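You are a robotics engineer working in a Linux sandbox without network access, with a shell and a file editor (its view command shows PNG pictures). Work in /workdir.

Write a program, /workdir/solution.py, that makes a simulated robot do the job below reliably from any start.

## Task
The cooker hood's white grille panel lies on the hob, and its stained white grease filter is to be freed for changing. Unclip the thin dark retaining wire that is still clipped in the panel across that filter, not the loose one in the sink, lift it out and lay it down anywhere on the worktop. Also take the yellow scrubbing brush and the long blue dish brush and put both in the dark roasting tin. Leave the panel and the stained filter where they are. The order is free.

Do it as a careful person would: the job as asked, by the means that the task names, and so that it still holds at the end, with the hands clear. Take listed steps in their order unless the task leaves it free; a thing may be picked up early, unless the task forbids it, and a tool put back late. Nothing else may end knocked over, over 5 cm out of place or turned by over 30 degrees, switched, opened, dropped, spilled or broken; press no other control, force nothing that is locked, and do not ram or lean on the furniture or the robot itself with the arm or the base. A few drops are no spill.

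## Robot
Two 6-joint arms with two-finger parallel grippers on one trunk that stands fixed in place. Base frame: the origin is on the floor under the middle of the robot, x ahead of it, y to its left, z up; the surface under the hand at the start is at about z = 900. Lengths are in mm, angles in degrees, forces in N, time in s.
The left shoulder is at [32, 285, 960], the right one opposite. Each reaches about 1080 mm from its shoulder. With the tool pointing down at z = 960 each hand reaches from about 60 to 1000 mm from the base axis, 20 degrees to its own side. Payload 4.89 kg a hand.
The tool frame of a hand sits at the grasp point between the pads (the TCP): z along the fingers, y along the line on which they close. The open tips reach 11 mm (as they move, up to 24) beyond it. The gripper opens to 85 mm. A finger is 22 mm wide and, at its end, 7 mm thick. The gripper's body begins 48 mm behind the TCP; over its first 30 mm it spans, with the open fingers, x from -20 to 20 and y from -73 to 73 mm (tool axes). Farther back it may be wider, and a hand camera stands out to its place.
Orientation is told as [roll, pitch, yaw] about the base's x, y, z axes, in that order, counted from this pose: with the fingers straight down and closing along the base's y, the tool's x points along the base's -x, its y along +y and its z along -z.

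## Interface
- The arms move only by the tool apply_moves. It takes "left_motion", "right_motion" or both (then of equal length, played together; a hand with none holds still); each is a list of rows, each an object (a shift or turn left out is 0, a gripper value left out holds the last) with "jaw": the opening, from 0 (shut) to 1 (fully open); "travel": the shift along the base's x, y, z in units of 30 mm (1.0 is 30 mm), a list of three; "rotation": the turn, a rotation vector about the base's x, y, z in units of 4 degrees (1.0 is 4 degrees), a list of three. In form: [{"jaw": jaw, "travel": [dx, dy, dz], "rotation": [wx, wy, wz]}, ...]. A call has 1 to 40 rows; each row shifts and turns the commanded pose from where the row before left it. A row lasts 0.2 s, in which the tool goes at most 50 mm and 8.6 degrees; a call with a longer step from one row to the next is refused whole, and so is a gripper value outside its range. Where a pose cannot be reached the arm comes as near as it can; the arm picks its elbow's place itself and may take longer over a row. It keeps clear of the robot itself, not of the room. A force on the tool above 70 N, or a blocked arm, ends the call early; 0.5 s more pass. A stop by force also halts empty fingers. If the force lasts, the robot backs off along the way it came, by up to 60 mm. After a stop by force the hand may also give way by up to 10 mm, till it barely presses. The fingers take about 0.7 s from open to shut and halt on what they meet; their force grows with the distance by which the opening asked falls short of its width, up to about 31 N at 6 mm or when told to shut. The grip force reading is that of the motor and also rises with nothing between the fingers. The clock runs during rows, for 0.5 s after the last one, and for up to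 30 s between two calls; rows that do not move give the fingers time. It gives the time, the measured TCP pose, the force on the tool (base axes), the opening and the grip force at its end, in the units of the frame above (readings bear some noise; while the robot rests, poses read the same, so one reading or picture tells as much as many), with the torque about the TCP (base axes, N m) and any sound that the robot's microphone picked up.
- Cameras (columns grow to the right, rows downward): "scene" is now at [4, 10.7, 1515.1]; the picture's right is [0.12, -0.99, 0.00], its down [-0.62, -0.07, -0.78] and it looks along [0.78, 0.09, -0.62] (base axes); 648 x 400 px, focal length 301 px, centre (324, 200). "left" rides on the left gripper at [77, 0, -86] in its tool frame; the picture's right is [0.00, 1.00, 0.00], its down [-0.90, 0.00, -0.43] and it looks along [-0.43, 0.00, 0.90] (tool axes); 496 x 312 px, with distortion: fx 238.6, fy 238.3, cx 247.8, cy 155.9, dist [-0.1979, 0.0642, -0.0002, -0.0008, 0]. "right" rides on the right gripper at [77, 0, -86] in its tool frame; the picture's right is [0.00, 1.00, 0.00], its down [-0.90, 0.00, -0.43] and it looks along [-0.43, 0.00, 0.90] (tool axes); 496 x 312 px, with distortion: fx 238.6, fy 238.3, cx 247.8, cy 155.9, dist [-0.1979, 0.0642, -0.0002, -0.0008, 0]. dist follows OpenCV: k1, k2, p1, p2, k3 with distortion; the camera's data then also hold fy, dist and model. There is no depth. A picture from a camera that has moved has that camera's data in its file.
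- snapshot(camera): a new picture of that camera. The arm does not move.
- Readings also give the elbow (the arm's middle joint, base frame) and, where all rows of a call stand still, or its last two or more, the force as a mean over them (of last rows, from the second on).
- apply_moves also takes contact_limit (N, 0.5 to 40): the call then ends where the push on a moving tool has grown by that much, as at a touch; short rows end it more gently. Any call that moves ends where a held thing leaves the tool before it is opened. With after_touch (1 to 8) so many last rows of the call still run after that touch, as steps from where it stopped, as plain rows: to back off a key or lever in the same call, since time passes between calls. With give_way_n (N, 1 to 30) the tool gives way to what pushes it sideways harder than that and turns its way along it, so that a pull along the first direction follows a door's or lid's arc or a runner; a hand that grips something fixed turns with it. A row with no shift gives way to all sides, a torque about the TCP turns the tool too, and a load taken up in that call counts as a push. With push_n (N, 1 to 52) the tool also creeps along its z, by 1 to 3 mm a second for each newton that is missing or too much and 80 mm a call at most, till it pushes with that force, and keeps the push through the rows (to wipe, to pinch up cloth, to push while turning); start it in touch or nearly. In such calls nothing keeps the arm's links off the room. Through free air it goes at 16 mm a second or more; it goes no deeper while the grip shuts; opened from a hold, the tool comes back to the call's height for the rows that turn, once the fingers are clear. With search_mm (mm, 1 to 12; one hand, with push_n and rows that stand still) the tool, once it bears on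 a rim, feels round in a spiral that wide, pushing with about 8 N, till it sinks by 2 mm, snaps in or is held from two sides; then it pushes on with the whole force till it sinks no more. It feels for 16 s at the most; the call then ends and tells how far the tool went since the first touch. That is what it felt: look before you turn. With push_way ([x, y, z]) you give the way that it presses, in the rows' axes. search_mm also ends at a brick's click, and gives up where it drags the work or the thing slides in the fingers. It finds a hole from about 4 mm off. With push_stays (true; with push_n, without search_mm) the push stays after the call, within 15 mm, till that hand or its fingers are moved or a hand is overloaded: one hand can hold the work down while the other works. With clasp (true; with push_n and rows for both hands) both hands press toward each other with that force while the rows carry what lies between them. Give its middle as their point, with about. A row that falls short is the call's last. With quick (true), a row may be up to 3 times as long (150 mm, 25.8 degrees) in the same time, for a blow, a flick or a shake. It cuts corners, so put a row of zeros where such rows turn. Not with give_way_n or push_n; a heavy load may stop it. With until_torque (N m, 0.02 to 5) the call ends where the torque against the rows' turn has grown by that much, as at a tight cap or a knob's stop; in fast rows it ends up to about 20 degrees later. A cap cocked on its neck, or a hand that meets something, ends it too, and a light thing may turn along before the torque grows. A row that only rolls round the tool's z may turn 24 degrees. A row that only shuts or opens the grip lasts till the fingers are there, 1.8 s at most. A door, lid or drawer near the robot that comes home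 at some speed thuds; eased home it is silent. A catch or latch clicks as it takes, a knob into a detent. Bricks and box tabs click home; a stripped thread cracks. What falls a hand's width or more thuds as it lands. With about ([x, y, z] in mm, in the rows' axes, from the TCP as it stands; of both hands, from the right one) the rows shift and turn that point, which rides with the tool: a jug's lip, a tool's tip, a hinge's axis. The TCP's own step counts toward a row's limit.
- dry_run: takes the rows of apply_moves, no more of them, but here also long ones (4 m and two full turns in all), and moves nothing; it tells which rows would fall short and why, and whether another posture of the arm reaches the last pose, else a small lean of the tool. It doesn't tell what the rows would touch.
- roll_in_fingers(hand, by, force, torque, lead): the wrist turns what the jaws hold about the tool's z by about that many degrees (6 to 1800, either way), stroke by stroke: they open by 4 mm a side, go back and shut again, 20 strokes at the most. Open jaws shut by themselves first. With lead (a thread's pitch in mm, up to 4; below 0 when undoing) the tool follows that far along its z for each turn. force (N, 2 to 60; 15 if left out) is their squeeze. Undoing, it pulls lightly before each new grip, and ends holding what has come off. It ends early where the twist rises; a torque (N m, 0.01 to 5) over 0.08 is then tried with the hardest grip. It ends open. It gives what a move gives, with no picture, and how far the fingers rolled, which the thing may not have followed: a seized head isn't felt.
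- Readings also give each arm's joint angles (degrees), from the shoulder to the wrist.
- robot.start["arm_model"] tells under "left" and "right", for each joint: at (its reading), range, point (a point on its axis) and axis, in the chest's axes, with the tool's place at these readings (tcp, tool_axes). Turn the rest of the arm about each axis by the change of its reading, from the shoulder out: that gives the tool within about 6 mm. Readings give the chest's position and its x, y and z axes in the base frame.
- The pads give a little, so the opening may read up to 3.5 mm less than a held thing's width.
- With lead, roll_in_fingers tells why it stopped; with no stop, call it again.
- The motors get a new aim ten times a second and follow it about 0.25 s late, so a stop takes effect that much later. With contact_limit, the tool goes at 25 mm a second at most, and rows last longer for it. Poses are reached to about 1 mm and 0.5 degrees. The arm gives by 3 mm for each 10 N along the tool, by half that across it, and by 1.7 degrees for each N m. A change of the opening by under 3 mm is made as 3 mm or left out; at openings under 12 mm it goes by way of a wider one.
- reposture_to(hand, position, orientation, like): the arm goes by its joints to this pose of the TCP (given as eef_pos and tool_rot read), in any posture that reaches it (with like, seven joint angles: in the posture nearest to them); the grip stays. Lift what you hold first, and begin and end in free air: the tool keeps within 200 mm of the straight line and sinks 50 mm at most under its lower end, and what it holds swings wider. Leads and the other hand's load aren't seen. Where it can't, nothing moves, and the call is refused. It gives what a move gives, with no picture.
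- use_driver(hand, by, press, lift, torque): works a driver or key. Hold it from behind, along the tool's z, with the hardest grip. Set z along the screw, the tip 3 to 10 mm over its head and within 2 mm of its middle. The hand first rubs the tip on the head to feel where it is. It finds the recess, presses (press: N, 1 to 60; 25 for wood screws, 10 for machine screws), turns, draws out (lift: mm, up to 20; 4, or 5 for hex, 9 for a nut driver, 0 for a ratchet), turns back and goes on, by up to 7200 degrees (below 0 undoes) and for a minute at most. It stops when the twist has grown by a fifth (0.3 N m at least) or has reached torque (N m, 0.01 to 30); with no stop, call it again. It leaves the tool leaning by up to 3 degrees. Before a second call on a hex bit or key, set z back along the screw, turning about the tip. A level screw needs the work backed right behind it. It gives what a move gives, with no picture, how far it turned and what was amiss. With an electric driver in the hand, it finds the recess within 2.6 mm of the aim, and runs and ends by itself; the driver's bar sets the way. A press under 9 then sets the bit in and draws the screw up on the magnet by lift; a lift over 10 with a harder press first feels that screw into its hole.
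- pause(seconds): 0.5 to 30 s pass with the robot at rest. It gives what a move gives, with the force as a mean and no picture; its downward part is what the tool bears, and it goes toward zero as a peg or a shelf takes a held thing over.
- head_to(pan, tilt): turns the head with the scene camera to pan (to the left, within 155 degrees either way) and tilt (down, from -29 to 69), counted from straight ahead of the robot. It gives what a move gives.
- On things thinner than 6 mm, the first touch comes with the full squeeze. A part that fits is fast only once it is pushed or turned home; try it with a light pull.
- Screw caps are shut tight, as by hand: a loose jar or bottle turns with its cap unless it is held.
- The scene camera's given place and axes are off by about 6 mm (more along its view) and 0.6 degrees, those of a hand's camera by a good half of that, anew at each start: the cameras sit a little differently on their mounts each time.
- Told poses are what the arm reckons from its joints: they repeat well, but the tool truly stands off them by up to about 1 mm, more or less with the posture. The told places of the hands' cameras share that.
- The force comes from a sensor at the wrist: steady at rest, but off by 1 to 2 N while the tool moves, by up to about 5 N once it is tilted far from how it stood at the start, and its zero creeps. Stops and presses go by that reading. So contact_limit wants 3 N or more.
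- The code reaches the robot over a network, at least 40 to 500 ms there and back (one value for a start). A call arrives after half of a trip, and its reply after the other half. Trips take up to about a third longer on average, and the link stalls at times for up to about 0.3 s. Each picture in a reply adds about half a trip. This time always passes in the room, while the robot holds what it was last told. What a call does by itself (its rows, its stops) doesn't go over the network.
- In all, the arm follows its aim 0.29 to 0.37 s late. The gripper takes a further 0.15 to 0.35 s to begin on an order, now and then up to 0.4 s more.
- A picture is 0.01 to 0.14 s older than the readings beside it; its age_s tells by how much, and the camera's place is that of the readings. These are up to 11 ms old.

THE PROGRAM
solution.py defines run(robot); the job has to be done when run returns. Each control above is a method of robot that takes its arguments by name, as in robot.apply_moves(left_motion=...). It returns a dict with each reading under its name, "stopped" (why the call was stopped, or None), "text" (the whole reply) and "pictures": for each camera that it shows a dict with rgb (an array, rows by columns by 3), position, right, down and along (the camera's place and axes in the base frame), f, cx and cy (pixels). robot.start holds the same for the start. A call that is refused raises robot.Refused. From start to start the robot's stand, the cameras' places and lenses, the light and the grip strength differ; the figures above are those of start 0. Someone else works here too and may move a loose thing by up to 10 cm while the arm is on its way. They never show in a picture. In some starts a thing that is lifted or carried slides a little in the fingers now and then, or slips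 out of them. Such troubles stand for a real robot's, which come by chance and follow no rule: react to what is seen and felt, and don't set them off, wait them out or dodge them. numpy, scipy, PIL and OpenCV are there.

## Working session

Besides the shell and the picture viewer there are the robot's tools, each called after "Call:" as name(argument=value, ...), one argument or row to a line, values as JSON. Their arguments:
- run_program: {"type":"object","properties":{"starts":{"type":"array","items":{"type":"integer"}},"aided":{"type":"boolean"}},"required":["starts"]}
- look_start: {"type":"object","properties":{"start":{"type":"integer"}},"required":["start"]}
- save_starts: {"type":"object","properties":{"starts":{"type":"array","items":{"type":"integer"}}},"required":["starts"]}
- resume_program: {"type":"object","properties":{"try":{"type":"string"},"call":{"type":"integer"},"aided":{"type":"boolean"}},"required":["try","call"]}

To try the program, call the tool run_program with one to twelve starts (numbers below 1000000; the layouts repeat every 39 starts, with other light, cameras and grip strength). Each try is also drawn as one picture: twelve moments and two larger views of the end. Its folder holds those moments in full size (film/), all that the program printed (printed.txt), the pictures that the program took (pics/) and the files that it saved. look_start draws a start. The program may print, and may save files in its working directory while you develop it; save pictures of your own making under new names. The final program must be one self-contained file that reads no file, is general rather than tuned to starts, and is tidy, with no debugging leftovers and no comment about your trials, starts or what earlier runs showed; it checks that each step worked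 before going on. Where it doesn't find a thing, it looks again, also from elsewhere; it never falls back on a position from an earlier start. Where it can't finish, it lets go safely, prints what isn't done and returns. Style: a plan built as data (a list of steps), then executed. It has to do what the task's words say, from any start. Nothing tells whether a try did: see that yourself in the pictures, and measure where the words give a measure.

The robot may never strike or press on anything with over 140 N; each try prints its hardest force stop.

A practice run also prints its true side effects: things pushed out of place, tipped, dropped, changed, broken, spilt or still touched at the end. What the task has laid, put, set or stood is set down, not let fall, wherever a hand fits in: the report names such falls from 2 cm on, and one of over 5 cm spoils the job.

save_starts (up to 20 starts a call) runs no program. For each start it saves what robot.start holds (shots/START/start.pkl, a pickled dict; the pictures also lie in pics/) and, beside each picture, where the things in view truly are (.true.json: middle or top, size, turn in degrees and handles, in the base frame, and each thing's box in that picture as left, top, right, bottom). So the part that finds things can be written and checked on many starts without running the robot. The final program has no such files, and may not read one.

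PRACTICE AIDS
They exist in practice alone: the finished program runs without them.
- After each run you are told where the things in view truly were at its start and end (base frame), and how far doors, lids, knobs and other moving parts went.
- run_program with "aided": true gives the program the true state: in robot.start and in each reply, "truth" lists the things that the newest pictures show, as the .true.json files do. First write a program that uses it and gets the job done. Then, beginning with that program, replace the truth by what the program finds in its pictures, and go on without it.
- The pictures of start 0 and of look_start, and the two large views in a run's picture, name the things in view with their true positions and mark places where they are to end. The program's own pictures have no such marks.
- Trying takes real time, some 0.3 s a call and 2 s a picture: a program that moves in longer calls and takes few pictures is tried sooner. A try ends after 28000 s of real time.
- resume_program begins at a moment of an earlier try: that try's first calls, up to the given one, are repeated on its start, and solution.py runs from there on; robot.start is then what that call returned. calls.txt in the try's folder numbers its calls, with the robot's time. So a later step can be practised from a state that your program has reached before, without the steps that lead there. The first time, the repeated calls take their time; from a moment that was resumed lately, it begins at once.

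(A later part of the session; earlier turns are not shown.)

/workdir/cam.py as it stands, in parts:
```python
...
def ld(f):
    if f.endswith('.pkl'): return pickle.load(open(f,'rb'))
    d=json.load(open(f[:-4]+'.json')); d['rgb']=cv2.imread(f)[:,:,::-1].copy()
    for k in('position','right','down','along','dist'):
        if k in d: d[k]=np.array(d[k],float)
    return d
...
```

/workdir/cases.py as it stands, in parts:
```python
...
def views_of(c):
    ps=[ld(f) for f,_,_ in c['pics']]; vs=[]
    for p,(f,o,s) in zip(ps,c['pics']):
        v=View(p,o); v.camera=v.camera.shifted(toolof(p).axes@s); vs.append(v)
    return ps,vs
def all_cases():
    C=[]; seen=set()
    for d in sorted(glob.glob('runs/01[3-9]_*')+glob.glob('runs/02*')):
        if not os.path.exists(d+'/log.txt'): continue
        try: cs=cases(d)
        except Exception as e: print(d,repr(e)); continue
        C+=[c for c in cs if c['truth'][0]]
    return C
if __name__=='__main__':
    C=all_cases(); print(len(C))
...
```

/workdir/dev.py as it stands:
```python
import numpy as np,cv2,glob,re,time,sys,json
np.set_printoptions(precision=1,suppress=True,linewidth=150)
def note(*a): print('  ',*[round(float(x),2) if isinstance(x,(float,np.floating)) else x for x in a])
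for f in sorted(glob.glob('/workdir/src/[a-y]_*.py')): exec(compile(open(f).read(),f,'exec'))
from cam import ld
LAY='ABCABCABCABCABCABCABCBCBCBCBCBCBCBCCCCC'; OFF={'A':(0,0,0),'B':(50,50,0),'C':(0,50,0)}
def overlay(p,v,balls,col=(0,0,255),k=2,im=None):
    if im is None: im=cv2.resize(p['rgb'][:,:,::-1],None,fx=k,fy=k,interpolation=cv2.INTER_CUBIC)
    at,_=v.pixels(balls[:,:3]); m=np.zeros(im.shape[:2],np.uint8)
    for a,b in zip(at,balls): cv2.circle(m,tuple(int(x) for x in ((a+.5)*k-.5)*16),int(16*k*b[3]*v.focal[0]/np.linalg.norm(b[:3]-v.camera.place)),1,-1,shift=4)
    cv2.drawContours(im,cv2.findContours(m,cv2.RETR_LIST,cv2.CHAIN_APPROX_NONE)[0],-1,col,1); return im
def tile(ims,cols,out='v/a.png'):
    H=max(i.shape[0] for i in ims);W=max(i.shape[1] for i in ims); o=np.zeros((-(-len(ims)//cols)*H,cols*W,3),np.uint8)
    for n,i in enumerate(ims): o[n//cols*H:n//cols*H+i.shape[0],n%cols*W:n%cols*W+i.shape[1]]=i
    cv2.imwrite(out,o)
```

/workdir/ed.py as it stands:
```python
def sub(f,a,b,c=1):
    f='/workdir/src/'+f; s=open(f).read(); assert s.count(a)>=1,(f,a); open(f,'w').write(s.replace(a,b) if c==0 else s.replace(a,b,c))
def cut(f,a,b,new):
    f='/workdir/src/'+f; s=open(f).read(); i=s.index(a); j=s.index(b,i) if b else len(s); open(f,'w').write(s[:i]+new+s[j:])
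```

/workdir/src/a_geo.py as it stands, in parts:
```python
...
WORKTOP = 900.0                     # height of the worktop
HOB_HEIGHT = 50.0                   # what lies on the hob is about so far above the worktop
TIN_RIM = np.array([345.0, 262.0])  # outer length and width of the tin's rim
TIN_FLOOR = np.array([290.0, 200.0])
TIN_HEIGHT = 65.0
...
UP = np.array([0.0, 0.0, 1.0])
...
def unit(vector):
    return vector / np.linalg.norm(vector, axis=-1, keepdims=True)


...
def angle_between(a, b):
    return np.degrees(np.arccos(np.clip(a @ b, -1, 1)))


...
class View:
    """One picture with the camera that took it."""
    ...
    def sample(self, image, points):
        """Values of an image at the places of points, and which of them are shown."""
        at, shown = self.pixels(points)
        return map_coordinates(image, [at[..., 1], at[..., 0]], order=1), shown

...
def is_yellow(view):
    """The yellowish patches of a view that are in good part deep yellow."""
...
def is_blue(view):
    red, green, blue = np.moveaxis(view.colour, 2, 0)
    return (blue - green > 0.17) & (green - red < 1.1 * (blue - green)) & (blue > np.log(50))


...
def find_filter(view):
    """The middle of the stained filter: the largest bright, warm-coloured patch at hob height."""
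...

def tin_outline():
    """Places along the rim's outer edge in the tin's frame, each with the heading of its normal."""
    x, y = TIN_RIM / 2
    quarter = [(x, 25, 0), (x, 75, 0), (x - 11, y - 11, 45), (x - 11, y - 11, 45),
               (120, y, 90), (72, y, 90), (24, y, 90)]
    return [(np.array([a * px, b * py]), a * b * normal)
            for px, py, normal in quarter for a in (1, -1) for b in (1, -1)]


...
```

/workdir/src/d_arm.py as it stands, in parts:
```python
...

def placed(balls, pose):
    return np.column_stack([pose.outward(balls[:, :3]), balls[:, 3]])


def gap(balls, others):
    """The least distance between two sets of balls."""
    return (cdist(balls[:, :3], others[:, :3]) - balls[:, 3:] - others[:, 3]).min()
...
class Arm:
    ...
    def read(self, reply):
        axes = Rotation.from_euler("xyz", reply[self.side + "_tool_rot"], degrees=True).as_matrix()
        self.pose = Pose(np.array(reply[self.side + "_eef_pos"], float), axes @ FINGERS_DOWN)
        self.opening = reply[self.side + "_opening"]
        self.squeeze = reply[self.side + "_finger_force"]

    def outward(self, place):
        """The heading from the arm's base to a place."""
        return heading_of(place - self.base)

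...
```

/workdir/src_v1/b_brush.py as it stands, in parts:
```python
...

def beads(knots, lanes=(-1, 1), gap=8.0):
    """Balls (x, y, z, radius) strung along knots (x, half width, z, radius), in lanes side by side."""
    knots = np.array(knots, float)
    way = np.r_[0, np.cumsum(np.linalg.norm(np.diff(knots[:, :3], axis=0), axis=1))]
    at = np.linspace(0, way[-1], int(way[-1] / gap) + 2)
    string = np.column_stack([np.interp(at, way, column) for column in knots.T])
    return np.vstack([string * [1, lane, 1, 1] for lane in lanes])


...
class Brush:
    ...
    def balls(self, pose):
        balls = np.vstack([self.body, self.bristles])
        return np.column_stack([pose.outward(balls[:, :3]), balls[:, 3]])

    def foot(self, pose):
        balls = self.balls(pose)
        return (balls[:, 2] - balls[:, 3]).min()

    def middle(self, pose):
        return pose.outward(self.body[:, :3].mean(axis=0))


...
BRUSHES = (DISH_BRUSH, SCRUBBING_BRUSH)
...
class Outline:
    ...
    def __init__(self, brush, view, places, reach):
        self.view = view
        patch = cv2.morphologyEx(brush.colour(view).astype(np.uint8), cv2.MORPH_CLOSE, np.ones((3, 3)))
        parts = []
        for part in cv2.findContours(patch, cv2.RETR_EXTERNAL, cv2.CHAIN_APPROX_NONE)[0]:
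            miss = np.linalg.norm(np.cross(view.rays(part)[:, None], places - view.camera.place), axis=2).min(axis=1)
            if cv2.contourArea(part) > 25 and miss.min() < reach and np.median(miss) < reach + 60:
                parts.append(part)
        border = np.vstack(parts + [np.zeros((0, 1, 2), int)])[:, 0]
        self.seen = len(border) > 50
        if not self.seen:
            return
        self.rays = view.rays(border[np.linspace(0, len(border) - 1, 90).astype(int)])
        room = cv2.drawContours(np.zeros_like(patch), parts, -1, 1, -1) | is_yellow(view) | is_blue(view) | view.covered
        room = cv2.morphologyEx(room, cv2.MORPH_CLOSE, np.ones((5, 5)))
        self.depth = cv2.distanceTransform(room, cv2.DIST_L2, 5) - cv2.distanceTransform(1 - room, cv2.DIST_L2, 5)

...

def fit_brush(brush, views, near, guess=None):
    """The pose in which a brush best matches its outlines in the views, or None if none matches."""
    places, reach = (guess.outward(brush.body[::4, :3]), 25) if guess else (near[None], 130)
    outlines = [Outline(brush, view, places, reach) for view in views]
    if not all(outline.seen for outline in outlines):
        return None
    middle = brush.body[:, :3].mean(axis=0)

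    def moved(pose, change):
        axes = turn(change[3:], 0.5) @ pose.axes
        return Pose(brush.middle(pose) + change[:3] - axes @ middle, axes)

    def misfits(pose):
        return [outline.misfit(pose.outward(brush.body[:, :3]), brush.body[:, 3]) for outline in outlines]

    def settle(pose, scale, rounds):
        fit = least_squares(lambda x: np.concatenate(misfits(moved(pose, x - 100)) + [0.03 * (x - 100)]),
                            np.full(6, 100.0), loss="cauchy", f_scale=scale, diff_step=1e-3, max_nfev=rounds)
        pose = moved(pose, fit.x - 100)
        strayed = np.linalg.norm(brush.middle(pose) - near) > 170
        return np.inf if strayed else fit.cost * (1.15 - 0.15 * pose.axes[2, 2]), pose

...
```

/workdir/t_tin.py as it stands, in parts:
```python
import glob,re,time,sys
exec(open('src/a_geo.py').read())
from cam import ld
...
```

```bash
cd /workdir && cat > t_fit.py <<'E'
import sys
exec(open('cases.py').read().split("if __name__")[0])
W=[]
def note(*a):
    if a[0]=='fit': W.append(a[2])
C=all_cases()
BR={b.name:b for b in BRUSHES}
sel=[int(a) for a in sys.argv[1:] if a.isdigit()]
if not sel:
    seen={}; 
    for i,c in enumerate(C):
        t=c['truth'][0]; k=(c['name'],t[0][2]//3,t[2]//4,len(c['pics'])>2,round(t[0][0]/40),round(t[0][1]/40))
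        seen.setdefault(k,[]).append(i)
    sel=sorted(i for v in seen.values() for i in v[:2 if C[v[0]]['truth'][0][2]>12 else 1])
ims=[]
for i in sel:
    c=C[i]; br=BR[c['name']]; ps,vs=views_of(c); t=c['truth'][0]
    near=np.array([t[0][0]+15,t[0][1]-10,975.]); t0=time.process_time()
    out=[]; pose=None
    for n in range(2,len(vs)+1):
        pose=fit_brush(br,vs[:n],near if pose is None else br.middle(pose),pose)
        if pose is None: out.append(f'NONE {W[-1]:.2f}'); break
        out.append(f"w{W[-1]:.2f} {np.round(br.middle(pose)-t[0]).astype(int)} tilt{angle_between(pose.axes[:,2],UP):.0f} foot{br.foot(pose):.0f}")
        last=pose
    print(i,c['run'][5:].replace('_start',':'),c['name'][:5],[int(x) for x in t[0]],t[2],'|',' | '.join(out),f'{time.process_time()-t0:.1f}s')
    if 'v' in sys.argv:
        for p,v in list(zip(ps,vs))[:3]: ims.append(overlay(p,v,placed(br.bristles,last),(0,255,0),1,overlay(p,v,placed(br.body,last),k=1)))
if ims: tile(ims,3)
E
python3 t_fit.py
```

```text
0 013:0 dish  [917, -217, 990] 10 | w0.26 [-2  0  6] tilt8 foot961 | w0.67 [-4 -1  9] tilt8 foot964 | w0.67 [-4 -1  9] tilt8 foot963 0.4s
1 013:0 scrub [837, -170, 991] 0 | w1.10 [ 32 -42  48] tilt82 foot967 0.3s
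2 013:0 dish  [565, 138, 924] 0 | w0.50 [-4  2 12] tilt10 foot903 0.2s
3 013:0 scrub [837, -170, 991] 0 | w0.13 [-2  3  6] tilt2 foot952 | w0.19 [-1  3  5] tilt2 foot952 | w0.66 [-1  3  5] tilt2 foot952 0.5s
4 013:0 scrub [463, 143, 946] 0 | w0.27 [-2  1 10] tilt0 foot914 0.3s
41 015:10 dish  [967, -167, 990] 10 | w0.40 [ 2 -4  3] tilt10 foot958 | w0.57 [-2 -4  8] tilt12 foot960 | w0.53 [-3 -4  8] tilt12 foot960 0.4s
42 015:10 scrub [887, -120, 991] 0 | w0.16 [1 0 6] tilt3 foot951 0.3s
43 015:10 dish  [612, 187, 924] 0 | w0.44 [-1 -3 10] tilt14 foot901 0.2s
44 015:10 scrub [887, -120, 991] 0 | w0.19 [1 0 5] tilt3 foot950 | w0.26 [1 0 5] tilt3 foot950 | w1.02 [2 0 4] tilt3 foot949 0.4s
47 015:10 scrub [506, 190, 946] 0 | w0.18 [ 0 -1 10] tilt3 foot910 0.3s
49 015:5 dish  [917, -167, 990] 10 | w0.23 [ 0 -8  1] tilt8 foot956 | w0.31 [ 1 -8  0] tilt8 foot954 | w0.51 [ 1 -8  0] tilt7 foot955 0.4s
50 015:5 scrub [837, -120, 991] 0 | w0.28 [-3 -2  5] tilt2 foot952 0.2s
51 015:5 dish  [570, 197, 924] 0 | w0.67 [-3 -8  8] tilt15 foot906 0.2s
52 015:5 scrub [837, -121, 991] 0 | w0.31 [-3 -1  5] tilt1 foot952 | w0.34 [-3 -1  5] tilt2 foot952 | w0.66 [-3 -1  6] tilt2 foot953 0.4s
53 015:5 scrub [465, 201, 946] 0 | w0.30 [-4 -2 15] tilt4 foot914 0.3s
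57 015:7 dish  [978, -157, 969] 1 | w0.54 [-2  0 10] tilt6 foot948 | w1.08 [-6  0 14] tilt7 foot952 | w1.09 [-6  0 14] tilt9 foot953 0.4s
59 015:7 dish  [625, 190, 924] 0 | w0.48 [-4  2 15] tilt14 foot912 0.3s
91 018:14 scrub [457, 203, 946] 0 | w0.33 [-6 -1  9] tilt2 foot912 0.3s
95 018:15 dish  [553, 147, 924] 4 | w0.84 [-9 -3  5] tilt10 foot900 0.2s
97 018:15 scrub [454, 151, 946] 0 | w0.65 [-6  1  1] tilt5 foot902 0.3s
98 018:15 dish  [552, 147, 924] 0 | w0.75 [-10  -2   7] tilt12 foot906 0.2s
119 019:19 dish  [953, -142, 988] 12 | w0.28 [-2 -8 -4] tilt11 foot943 | w0.42 [ 0 -7 -5] tilt10 foot943 | w0.43 [ 0 -6 -5] tilt9 foot944 0.4s
127 019:20 dish  [692, -34, 972] 13 | w0.41 [-3 -5  3] tilt7 foot949 | w0.65 [ 0 -6 -5] tilt7 foot945 | w0.76 [ 0 -6 -4] tilt6 foot946 0.4s
137 019:21 scrub [841, 0, 991] 0 | w0.33 [-3  1  1] tilt2 foot949 | w0.38 [-3  0  1] tilt2 foot949 | w0.62 [-3  0  2] tilt2 foot949 0.5s
143 019:22 dish  [559, 194, 924] 4 | w0.51 [-3 -9  7] tilt11 foot906 0.3s
145 019:22 scrub [609, -5, 962] 71 | w0.50 [-6 -1  2] tilt67 foot909 | w0.64 [-3 -1 -2] tilt71 foot904 | w0.66 [-3 -2 -3] tilt71 foot903 0.4s
147 019:22 scrub [460, 198, 930] 106 | w0.48 [-5 -4  2] tilt102 foot905 0.3s
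151 019:23 dish  [605, 196, 924] 4 | w0.62 [-5 -7  5] tilt13 foot904 0.2s
168 019:26 dish  [935, -106, 961] 140 | w0.88 [  9   1 -14] tilt23 foot893 | w0.91 [  7   2 -11] tilt21 foot905 0.3s
170 019:26 dish  [931, -108, 961] 140 | w1.18 [  9   9 -16] tilt107 foot899 | w1.14 [  8   0 -11] tilt144 foot934 0.3s
178 019:26 dish  [933, -118, 961] 141 | w1.01 [ 3  2 -7] tilt17 foot907 0.2s
180 019:26 scrub [795, -46, 991] 0 | w0.16 [-1 -1  2] tilt0 foot951 | w0.16 [-1 -1  3] tilt1 foot952 | w0.75 [-2  0  4] tilt2 foot952 0.4s
181 019:26 dish  [932, -118, 961] 140 | w0.88 [ 11   2 -15] tilt40 foot905 0.3s
```

```bash
cd /workdir && cp -r src src_v2 && python3 - <<'E'
from ed import *
cut('b_brush.py','        room = cv2.drawContours','def fit_brush','''        own = cv2.drawContours(np.zeros_like(patch), parts, -1, 1, -1)
        room = cv2.morphologyEx(own | is_yellow(view) | is_blue(view) | view.covered, cv2.MORPH_CLOSE, np.ones((5, 5)))
        self.in_room = cv2.distanceTransform(room, cv2.DIST_L2, 5) - cv2.distanceTransform(1 - room, cv2.DIST_L2, 5)
        self.in_own = cv2.distanceTransform(own, cv2.DIST_L2, 5)

    def depth(self, image, points):
        """How deep (mm) points lie in a patch, and which of them are shown."""
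        depth, shown = self.view.sample(image, points)
        return depth * np.linalg.norm(points - self.view.camera.place, axis=1) / self.view.focal[0], shown

    def misses(self, rays, balls):
        """By how much each ray misses the nearest ball."""
        offsets = balls[:, :3] - self.view.camera.place
        return (np.sqrt(np.abs((offsets ** 2).sum(axis=1) - (rays @ offsets.T) ** 2)) - balls[:, 3]).min(axis=1)

    def misfit(self, brush, pose):
        """How far the outline sticks out of the body, and the body out of the outline. Bristles that face the
        camera excuse what they hide, and must not lie in the outline themselves."""
        body, bristles = placed(brush.body, pose), placed(brush.bristles, pose)
        sight = unit(body[:, :3] - self.view.camera.place)
        in_front = np.clip(0.3 + 3 * sight.mean(axis=0) @ pose.axes[:, 2], 0, 1)
        hidden = in_front * np.clip(1 - self.misses(sight, bristles) / 6, 0, 1)
        depth, shown = self.depth(self.in_room, body[:, :3])
        outside = (body[:, 3] - depth) * shown * (1 - hidden)
        depth, shown = self.depth(self.in_own, bristles[:, :3])
        return np.maximum(np.r_[self.misses(self.rays, body), outside, in_front * depth * shown], 0)


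''')
sub('b_brush.py',"outline.misfit(pose.outward(brush.body[:, :3]), brush.body[:, 3])","outline.misfit(brush, pose)")
sub('b_brush.py',"""        balls = np.vstack([self.body, self.bristles])
        return np.column_stack([pose.outward(balls[:, :3]), balls[:, 3]])
""","""        return placed(np.vstack([self.body, self.bristles]), pose)
""")
sub('d_arm.py','''def placed(balls, pose):
    return np.column_stack([pose.outward(balls[:, :3]), balls[:, 3]])


''','')
sub('b_brush.py','''def beads(''','''def placed(balls, pose):
    """Balls (x, y, z, radius) brought from a frame to the base frame."""
    return np.column_stack([pose.outward(balls[:, :3]), balls[:, 3]])


def beads(''')
sub('b_brush.py','"""Balls (x, y, z, radius) strung along','"""Balls strung along')
E
python3 t_fit.py | cut -c1-200
```

```text
0 013:0 dish  [917, -217, 990] 10 | w0.24 [-2  0  6] tilt8 foot961 | w0.63 [-4 -1  9] tilt8 foot964 | w0.62 [-4 -1  9] tilt8 foot963 0.7s
1 013:0 scrub [837, -170, 991] 0 | w0.24 [ 31 -45  94] tilt176 foot1043 0.5s
2 013:0 dish  [565, 138, 924] 0 | w0.46 [-4  2 12] tilt10 foot903 0.5s
3 013:0 scrub [837, -170, 991] 0 | w0.12 [-2  3  6] tilt2 foot952 | w0.17 [-1  3  5] tilt2 foot952 | w0.59 [-1  3  5] tilt2 foot952 0.7s
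4 013:0 scrub [463, 143, 946] 0 | w0.25 [-2  1 10] tilt0 foot914 0.4s
41 015:10 dish  [967, -167, 990] 10 | w0.37 [ 2 -4  3] tilt10 foot958 | w0.53 [-2 -4  8] tilt12 foot960 | w0.49 [-3 -4  8] tilt12 foot960 0.6s
42 015:10 scrub [887, -120, 991] 0 | w0.14 [1 0 6] tilt3 foot951 0.4s
43 015:10 dish  [612, 187, 924] 0 | w0.41 [-1 -3 10] tilt14 foot901 0.4s
44 015:10 scrub [887, -120, 991] 0 | w0.17 [1 0 5] tilt3 foot950 | w0.23 [1 0 5] tilt3 foot950 | w0.92 [2 0 4] tilt3 foot949 0.8s
47 015:10 scrub [506, 190, 946] 0 | w0.16 [ 0 -1 10] tilt3 foot910 0.5s
49 015:5 dish  [917, -167, 990] 10 | w0.22 [ 0 -8  1] tilt8 foot956 | w0.29 [ 1 -8  0] tilt8 foot954 | w0.47 [ 1 -8  0] tilt7 foot955 0.7s
50 015:5 scrub [837, -120, 991] 0 | w0.25 [-3 -2  5] tilt2 foot952 0.5s
51 015:5 dish  [570, 197, 924] 0 | w0.62 [-3 -8  8] tilt15 foot906 0.4s
52 015:5 scrub [837, -121, 991] 0 | w0.28 [-3 -1  5] tilt1 foot952 | w0.31 [-3 -1  5] tilt2 foot952 | w0.60 [-3 -1  6] tilt2 foot953 0.7s
53 015:5 scrub [465, 201, 946] 0 | w0.27 [-4 -2 15] tilt4 foot914 0.5s
57 015:7 dish  [978, -157, 969] 1 | w0.50 [-2  0 10] tilt6 foot948 | w1.00 [-6  0 14] tilt7 foot952 | w1.02 [-6  0 14] tilt9 foot953 0.8s
59 015:7 dish  [625, 190, 924] 0 | w0.45 [-4  2 15] tilt14 foot912 0.4s
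91 018:14 scrub [457, 203, 946] 0 | w0.30 [-6 -1  9] tilt2 foot912 0.5s
95 018:15 dish  [553, 147, 924] 4 | w0.78 [-9 -3  5] tilt10 foot900 0.4s
97 018:15 scrub [454, 151, 946] 0 | w0.30 [-54  -9 109] tilt172 foot1010 0.5s
98 018:15 dish  [552, 147, 924] 0 | w0.69 [-10  -2   7] tilt12 foot906 0.5s
119 019:19 dish  [953, -142, 988] 12 | w0.26 [-2 -8 -4] tilt11 foot943 | w0.39 [ 0 -7 -5] tilt10 foot943 | w0.40 [ 0 -6 -5] tilt9 foot944 0.7s
127 019:20 dish  [692, -34, 972] 13 | w0.38 [-3 -5  3] tilt7 foot949 | w0.61 [ 0 -6 -5] tilt7 foot945 | w0.71 [ 0 -6 -4] tilt6 foot946 0.6s
137 019:21 scrub [841, 0, 991] 0 | w0.30 [-3  1  1] tilt2 foot949 | w0.35 [-3  0  1] tilt2 foot949 | w0.56 [-3  0  2] tilt2 foot949 0.8s
143 019:22 dish  [559, 194, 924] 4 | w0.48 [-3 -9  7] tilt11 foot906 0.5s
145 019:22 scrub [609, -5, 962] 71 | w0.45 [-6 -1  2] tilt67 foot909 | w0.58 [-3 -1 -2] tilt71 foot904 | w0.59 [-3 -2 -3] tilt71 foot903 0.7s
147 019:22 scrub [460, 198, 930] 106 | w0.14 [-63  -2 179] tilt135 foot1073 0.5s
151 019:23 dish  [605, 196, 924] 4 | w0.58 [-5 -7  5] tilt13 foot904 0.4s
168 019:26 dish  [935, -106, 961] 140 | w0.21 [ 4 -5 -7] tilt122 foot931 | w0.20 [ 5 -7 -7] tilt140 foot941 0.7s
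170 019:26 dish  [931, -108, 961] 140 | w0.22 [  7  -5 -11] tilt126 foot926 | w0.30 [  9  -8 -11] tilt146 foot937 0.6s
178 019:26 dish  [933, -118, 961] 141 | w0.34 [  7  -2 -11] tilt123 foot921 0.5s
180 019:26 scrub [795, -46, 991] 0 | w0.14 [-1 -1  2] tilt0 foot951 | w0.15 [-1 -1  3] tilt1 foot952 | w0.67 [-2  0  4] tilt2 foot952 0.7s
181 019:26 dish  [932, -118, 961] 140 | w0.24 [  9  -4 -13] tilt122 foot918 0.5s
```

```bash
cd /workdir && cat > t_flt.py <<'E'
exec(open('dev.py').read())
import os
R=[]
for d in sorted(glob.glob('runs/01[3-9]_*')):
    f=sorted(x for x in glob.glob(d+'/pics/*_scene.png') if '000_' not in x)
    if not f: continue
    o=np.array(OFF[LAY[int(d.split('start')[1])%39]])
    R.append(find_filter(View(ld(f[0])))-o)
R=np.array(R); print(R.mean(0),R.std(0),R.min(0),R.max(0))
print(json.load(open(glob.glob('shots/0/pics/*scene*.true.json')[0])) if 0 else '')
T=json.load(open(glob.glob('shots/0/**/*scene*.true.json',recursive=True)[0]))
for t in (T['things'] if isinstance(T,dict) else T):
    if any(k in t['name'] for k in ('filter','panel','hob','brush','tin','wire')): print({k:v for k,v in t.items() if k!='box'})
E
python3 t_flt.py
```

```text
[880.8 -53.1 950. ] [11.5 10.5  0. ] [857.2 -70.8 950. ] [899.1 -28.8 950. ]

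{'name': 'hood grille panel', 'centre': [882.0, -50.0, 998.0], 'size': [545.0, 424.0, 106.0], 'yaw': -90.0, 'tilt': 0, 'foot_top_z': [945.0, 1051.0], 'handles': [[1083.0, -50.0, 1022.0]]}
{'name': 'scrubbing brush', 'centre': [837.0, -170.0, 991.0], 'size': [163.0, 63.0, 84.0], 'yaw': 0.0, 'tilt': 0, 'foot_top_z': [949.0, 1033.0], 'handles': [[827.0, -171.0, 1024.0]]}
{'name': 'roasting tin', 'centre': [505.0, 150.0, 932.0], 'size': [400.0, 270.0, 65.0], 'yaw': -90.0, 'tilt': 0, 'foot_top_z': [900.0, 965.0], 'handles': [[505.0, 347.0, 962.0], [505.0, -47.0, 962.0]]}
{'name': 'dish brush', 'centre': [917.0, -217.0, 990.0], 'size': [250.0, 50.0, 39.0], 'yaw': -92.0, 'tilt': 10, 'foot_top_z': [948.0, 1032.0], 'handles': [[918.0, -152.0, 995.0]]}
{'name': 'retaining wire', 'centre': [861.0, 97.0, 954.0], 'size': [182.0, 378.0, 8.0], 'yaw': -90.0, 'tilt': 0, 'foot_top_z': [950.0, 958.0]}
```

```bash
cd /workdir && python3 - <<'E'
from ed import *
sub('a_geo.py','TIN_RIM = np','FILTER_CORE = np.array([300.0, 480.0])  # so much of the filter surely lies round its seen middle\nTIN_RIM = np')
sub('a_geo.py','def tin_outline():','''def ground_height(points, filter_middle):
    """The least height at which anything can lie at these places: on the filter, or else on the worktop."""
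    inside = (FILTER_CORE / 2 - np.abs(points - filter_middle)[..., :2]).min(axis=-1)
    return WORKTOP + HOB_HEIGHT * np.clip(inside / 15, 0, 1)


def tin_outline():''')
sub('b_brush.py','def fit_brush(brush, views, near, guess=None):','def fit_brush(brush, views, filter_middle, near, guess=None):')
cut('b_brush.py','    def settle(pose, scale, rounds):','        pose = moved(pose, fit.x - 100)','''    def residuals(pose, change):
        pose = moved(pose, change)
        balls = brush.balls(pose)
        undersides = balls[:, 2] - balls[:, 3]
        sunk = (ground_height(balls[:, :3], filter_middle) - undersides).max() - 3
        afloat = undersides.min() - WORKTOP - TIN_HEIGHT - 5
        return np.concatenate(misfits(pose) + [np.full(20, max(sunk, afloat, 0) / 2), 0.03 * change])

    def settle(pose, scale, rounds):
        fit = least_squares(lambda x: residuals(pose, x - 100), np.full(6, 100.0),
                            loss="cauchy", f_scale=scale, diff_step=1e-3, max_nfev=rounds)
''')
s=open('t_fit.py').read()
s=s.replace("pose=fit_brush(br,vs[:n],","pose=fit_brush(br,vs[:n],np.array([881,-53,950.])+OFF[LAY[int(c['run'].split('start')[1])%39]],")
open('t_fit.py','w').write(s)
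E
python3 t_fit.py | cut -c1-200
```

```text
0 013:0 dish  [917, -217, 990] 10 | w0.24 [-2  0  6] tilt8 foot960 | w0.63 [-4 -1  9] tilt8 foot964 | w0.62 [-4 -1  9] tilt8 foot963 0.7s
1 013:0 scrub [837, -170, 991] 0 | w0.36 [ 29 -19  25] tilt152 foot965 0.5s
2 013:0 dish  [565, 138, 924] 0 | w0.46 [-4  2 12] tilt10 foot903 0.4s
3 013:0 scrub [837, -170, 991] 0 | w0.12 [-2  3  6] tilt2 foot952 | w0.17 [-1  3  5] tilt2 foot952 | w0.59 [-1  3  5] tilt2 foot952 0.8s
4 013:0 scrub [463, 143, 946] 0 | w0.25 [-2  1 10] tilt0 foot914 0.5s
41 015:10 dish  [967, -167, 990] 10 | w0.37 [ 2 -4  3] tilt10 foot958 | w0.53 [-2 -4  8] tilt12 foot960 | w0.49 [-3 -4  8] tilt12 foot960 0.7s
42 015:10 scrub [887, -120, 991] 0 | w0.14 [1 0 6] tilt3 foot951 0.5s
43 015:10 dish  [612, 187, 924] 0 | w0.41 [-2 -3 10] tilt14 foot901 0.4s
44 015:10 scrub [887, -120, 991] 0 | w0.17 [1 0 5] tilt3 foot950 | w0.23 [1 0 5] tilt3 foot950 | w0.92 [2 0 4] tilt3 foot949 0.7s
47 015:10 scrub [506, 190, 946] 0 | w0.16 [ 0 -1 10] tilt3 foot910 0.5s
49 015:5 dish  [917, -167, 990] 10 | w0.22 [ 0 -8  1] tilt8 foot956 | w0.29 [ 1 -8  0] tilt8 foot954 | w0.47 [ 1 -8  0] tilt7 foot955 0.7s
50 015:5 scrub [837, -120, 991] 0 | w0.25 [-3 -2  5] tilt2 foot952 0.5s
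51 015:5 dish  [570, 197, 924] 0 | w0.62 [-3 -8  8] tilt15 foot906 0.4s
52 015:5 scrub [837, -121, 991] 0 | w0.28 [-3 -1  5] tilt1 foot952 | w0.31 [-3 -1  5] tilt2 foot952 | w0.60 [-3 -1  6] tilt2 foot953 0.7s
53 015:5 scrub [465, 201, 946] 0 | w0.27 [-4 -2 15] tilt4 foot914 0.5s
57 015:7 dish  [978, -157, 969] 1 | w0.50 [-2  0 10] tilt6 foot948 | w1.01 [-6  0 14] tilt7 foot950 | w1.01 [-6  0 14] tilt9 foot953 0.7s
59 015:7 dish  [625, 190, 924] 0 | w0.45 [-4  2 15] tilt14 foot912 0.5s
91 018:14 scrub [457, 203, 946] 0 | w0.30 [-6 -1  9] tilt2 foot912 0.5s
95 018:15 dish  [553, 147, 924] 4 | w0.78 [-9 -3  5] tilt10 foot900 0.4s
97 018:15 scrub [454, 151, 946] 0 | w0.58 [-6  1  1] tilt5 foot902 0.5s
98 018:15 dish  [552, 147, 924] 0 | w0.75 [-9 -4  5] tilt14 foot899 0.4s
119 019:19 dish  [953, -142, 988] 12 | w0.26 [-2 -8 -4] tilt11 foot943 | w0.39 [ 0 -7 -5] tilt10 foot943 | w0.40 [ 0 -6 -5] tilt9 foot944 0.6s
127 019:20 dish  [692, -34, 972] 13 | w0.38 [-3 -5  3] tilt7 foot949 | w0.61 [ 0 -6 -5] tilt7 foot945 | w0.71 [ 0 -6 -4] tilt6 foot946 0.6s
137 019:21 scrub [841, 0, 991] 0 | w0.30 [-3  1  1] tilt2 foot949 | w0.35 [-3  0  1] tilt2 foot949 | w0.56 [-3  0  2] tilt2 foot949 0.8s
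143 019:22 dish  [559, 194, 924] 4 | w0.48 [-3 -9  7] tilt11 foot906 0.5s
145 019:22 scrub [609, -5, 962] 71 | w0.45 [-6 -1  2] tilt67 foot909 | w0.58 [-3 -1 -2] tilt71 foot904 | w0.59 [-3 -2 -3] tilt71 foot903 0.8s
147 019:22 scrub [460, 198, 930] 106 | w0.43 [-5 -4  2] tilt102 foot905 0.5s
151 019:23 dish  [605, 196, 924] 4 | w0.58 [-5 -7  5] tilt13 foot905 0.4s
168 019:26 dish  [935, -106, 961] 140 | w0.21 [ 3 -6 -3] tilt139 foot947 | w0.22 [ 5 -7 -5] tilt141 foot945 0.6s
170 019:26 dish  [931, -108, 961] 140 | w0.21 [ 2 -6 -3] tilt140 foot947 | w0.41 [ 7 -6 -7] tilt149 foot943 0.7s
178 019:26 dish  [933, -118, 961] 141 | w0.33 [ 3 -4 -2] tilt168 foot947 0.5s
180 019:26 scrub [795, -46, 991] 0 | w0.14 [-1 -1  2] tilt0 foot951 | w0.15 [-1 -1  3] tilt1 foot952 | w0.67 [-2  0  4] tilt2 foot952 0.8s
181 019:26 dish  [932, -118, 961] 140 | w0.22 [ 3 -6 -2] tilt130 foot947 0.5s
```

```bash
cd /workdir && python3 t_fit.py 1 168 178 v | cut -c1-200; grep -n "fit scrub" runs/013_start0/log.txt | head -3
```

```text
1 013:0 scrub [837, -170, 991] 0 | w0.36 [ 29 -19  25] tilt152 foot965 0.6s
168 019:26 dish  [935, -106, 961] 140 | w0.21 [ 3 -6 -3] tilt139 foot947 | w0.22 [ 5 -7 -5] tilt141 foot945 0.6s
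178 019:26 dish  [933, -118, 961] 141 | w0.33 [ 3 -4 -2] tilt168 foot947 0.5s
25:   fit scrubbing brush 0.87 [ 867.2 -171.   994.7] [-175.4  -26.8 -158.9] 937.88
76:   fit scrubbing brush 0.5 [ 838.6 -170.3  992.1] [-0.2  5.7  1.5] 943.36
82:   fit scrubbing brush 0.42 [ 837.6 -170.   991.4] [-0.2  4.   0.9] 944.7
```

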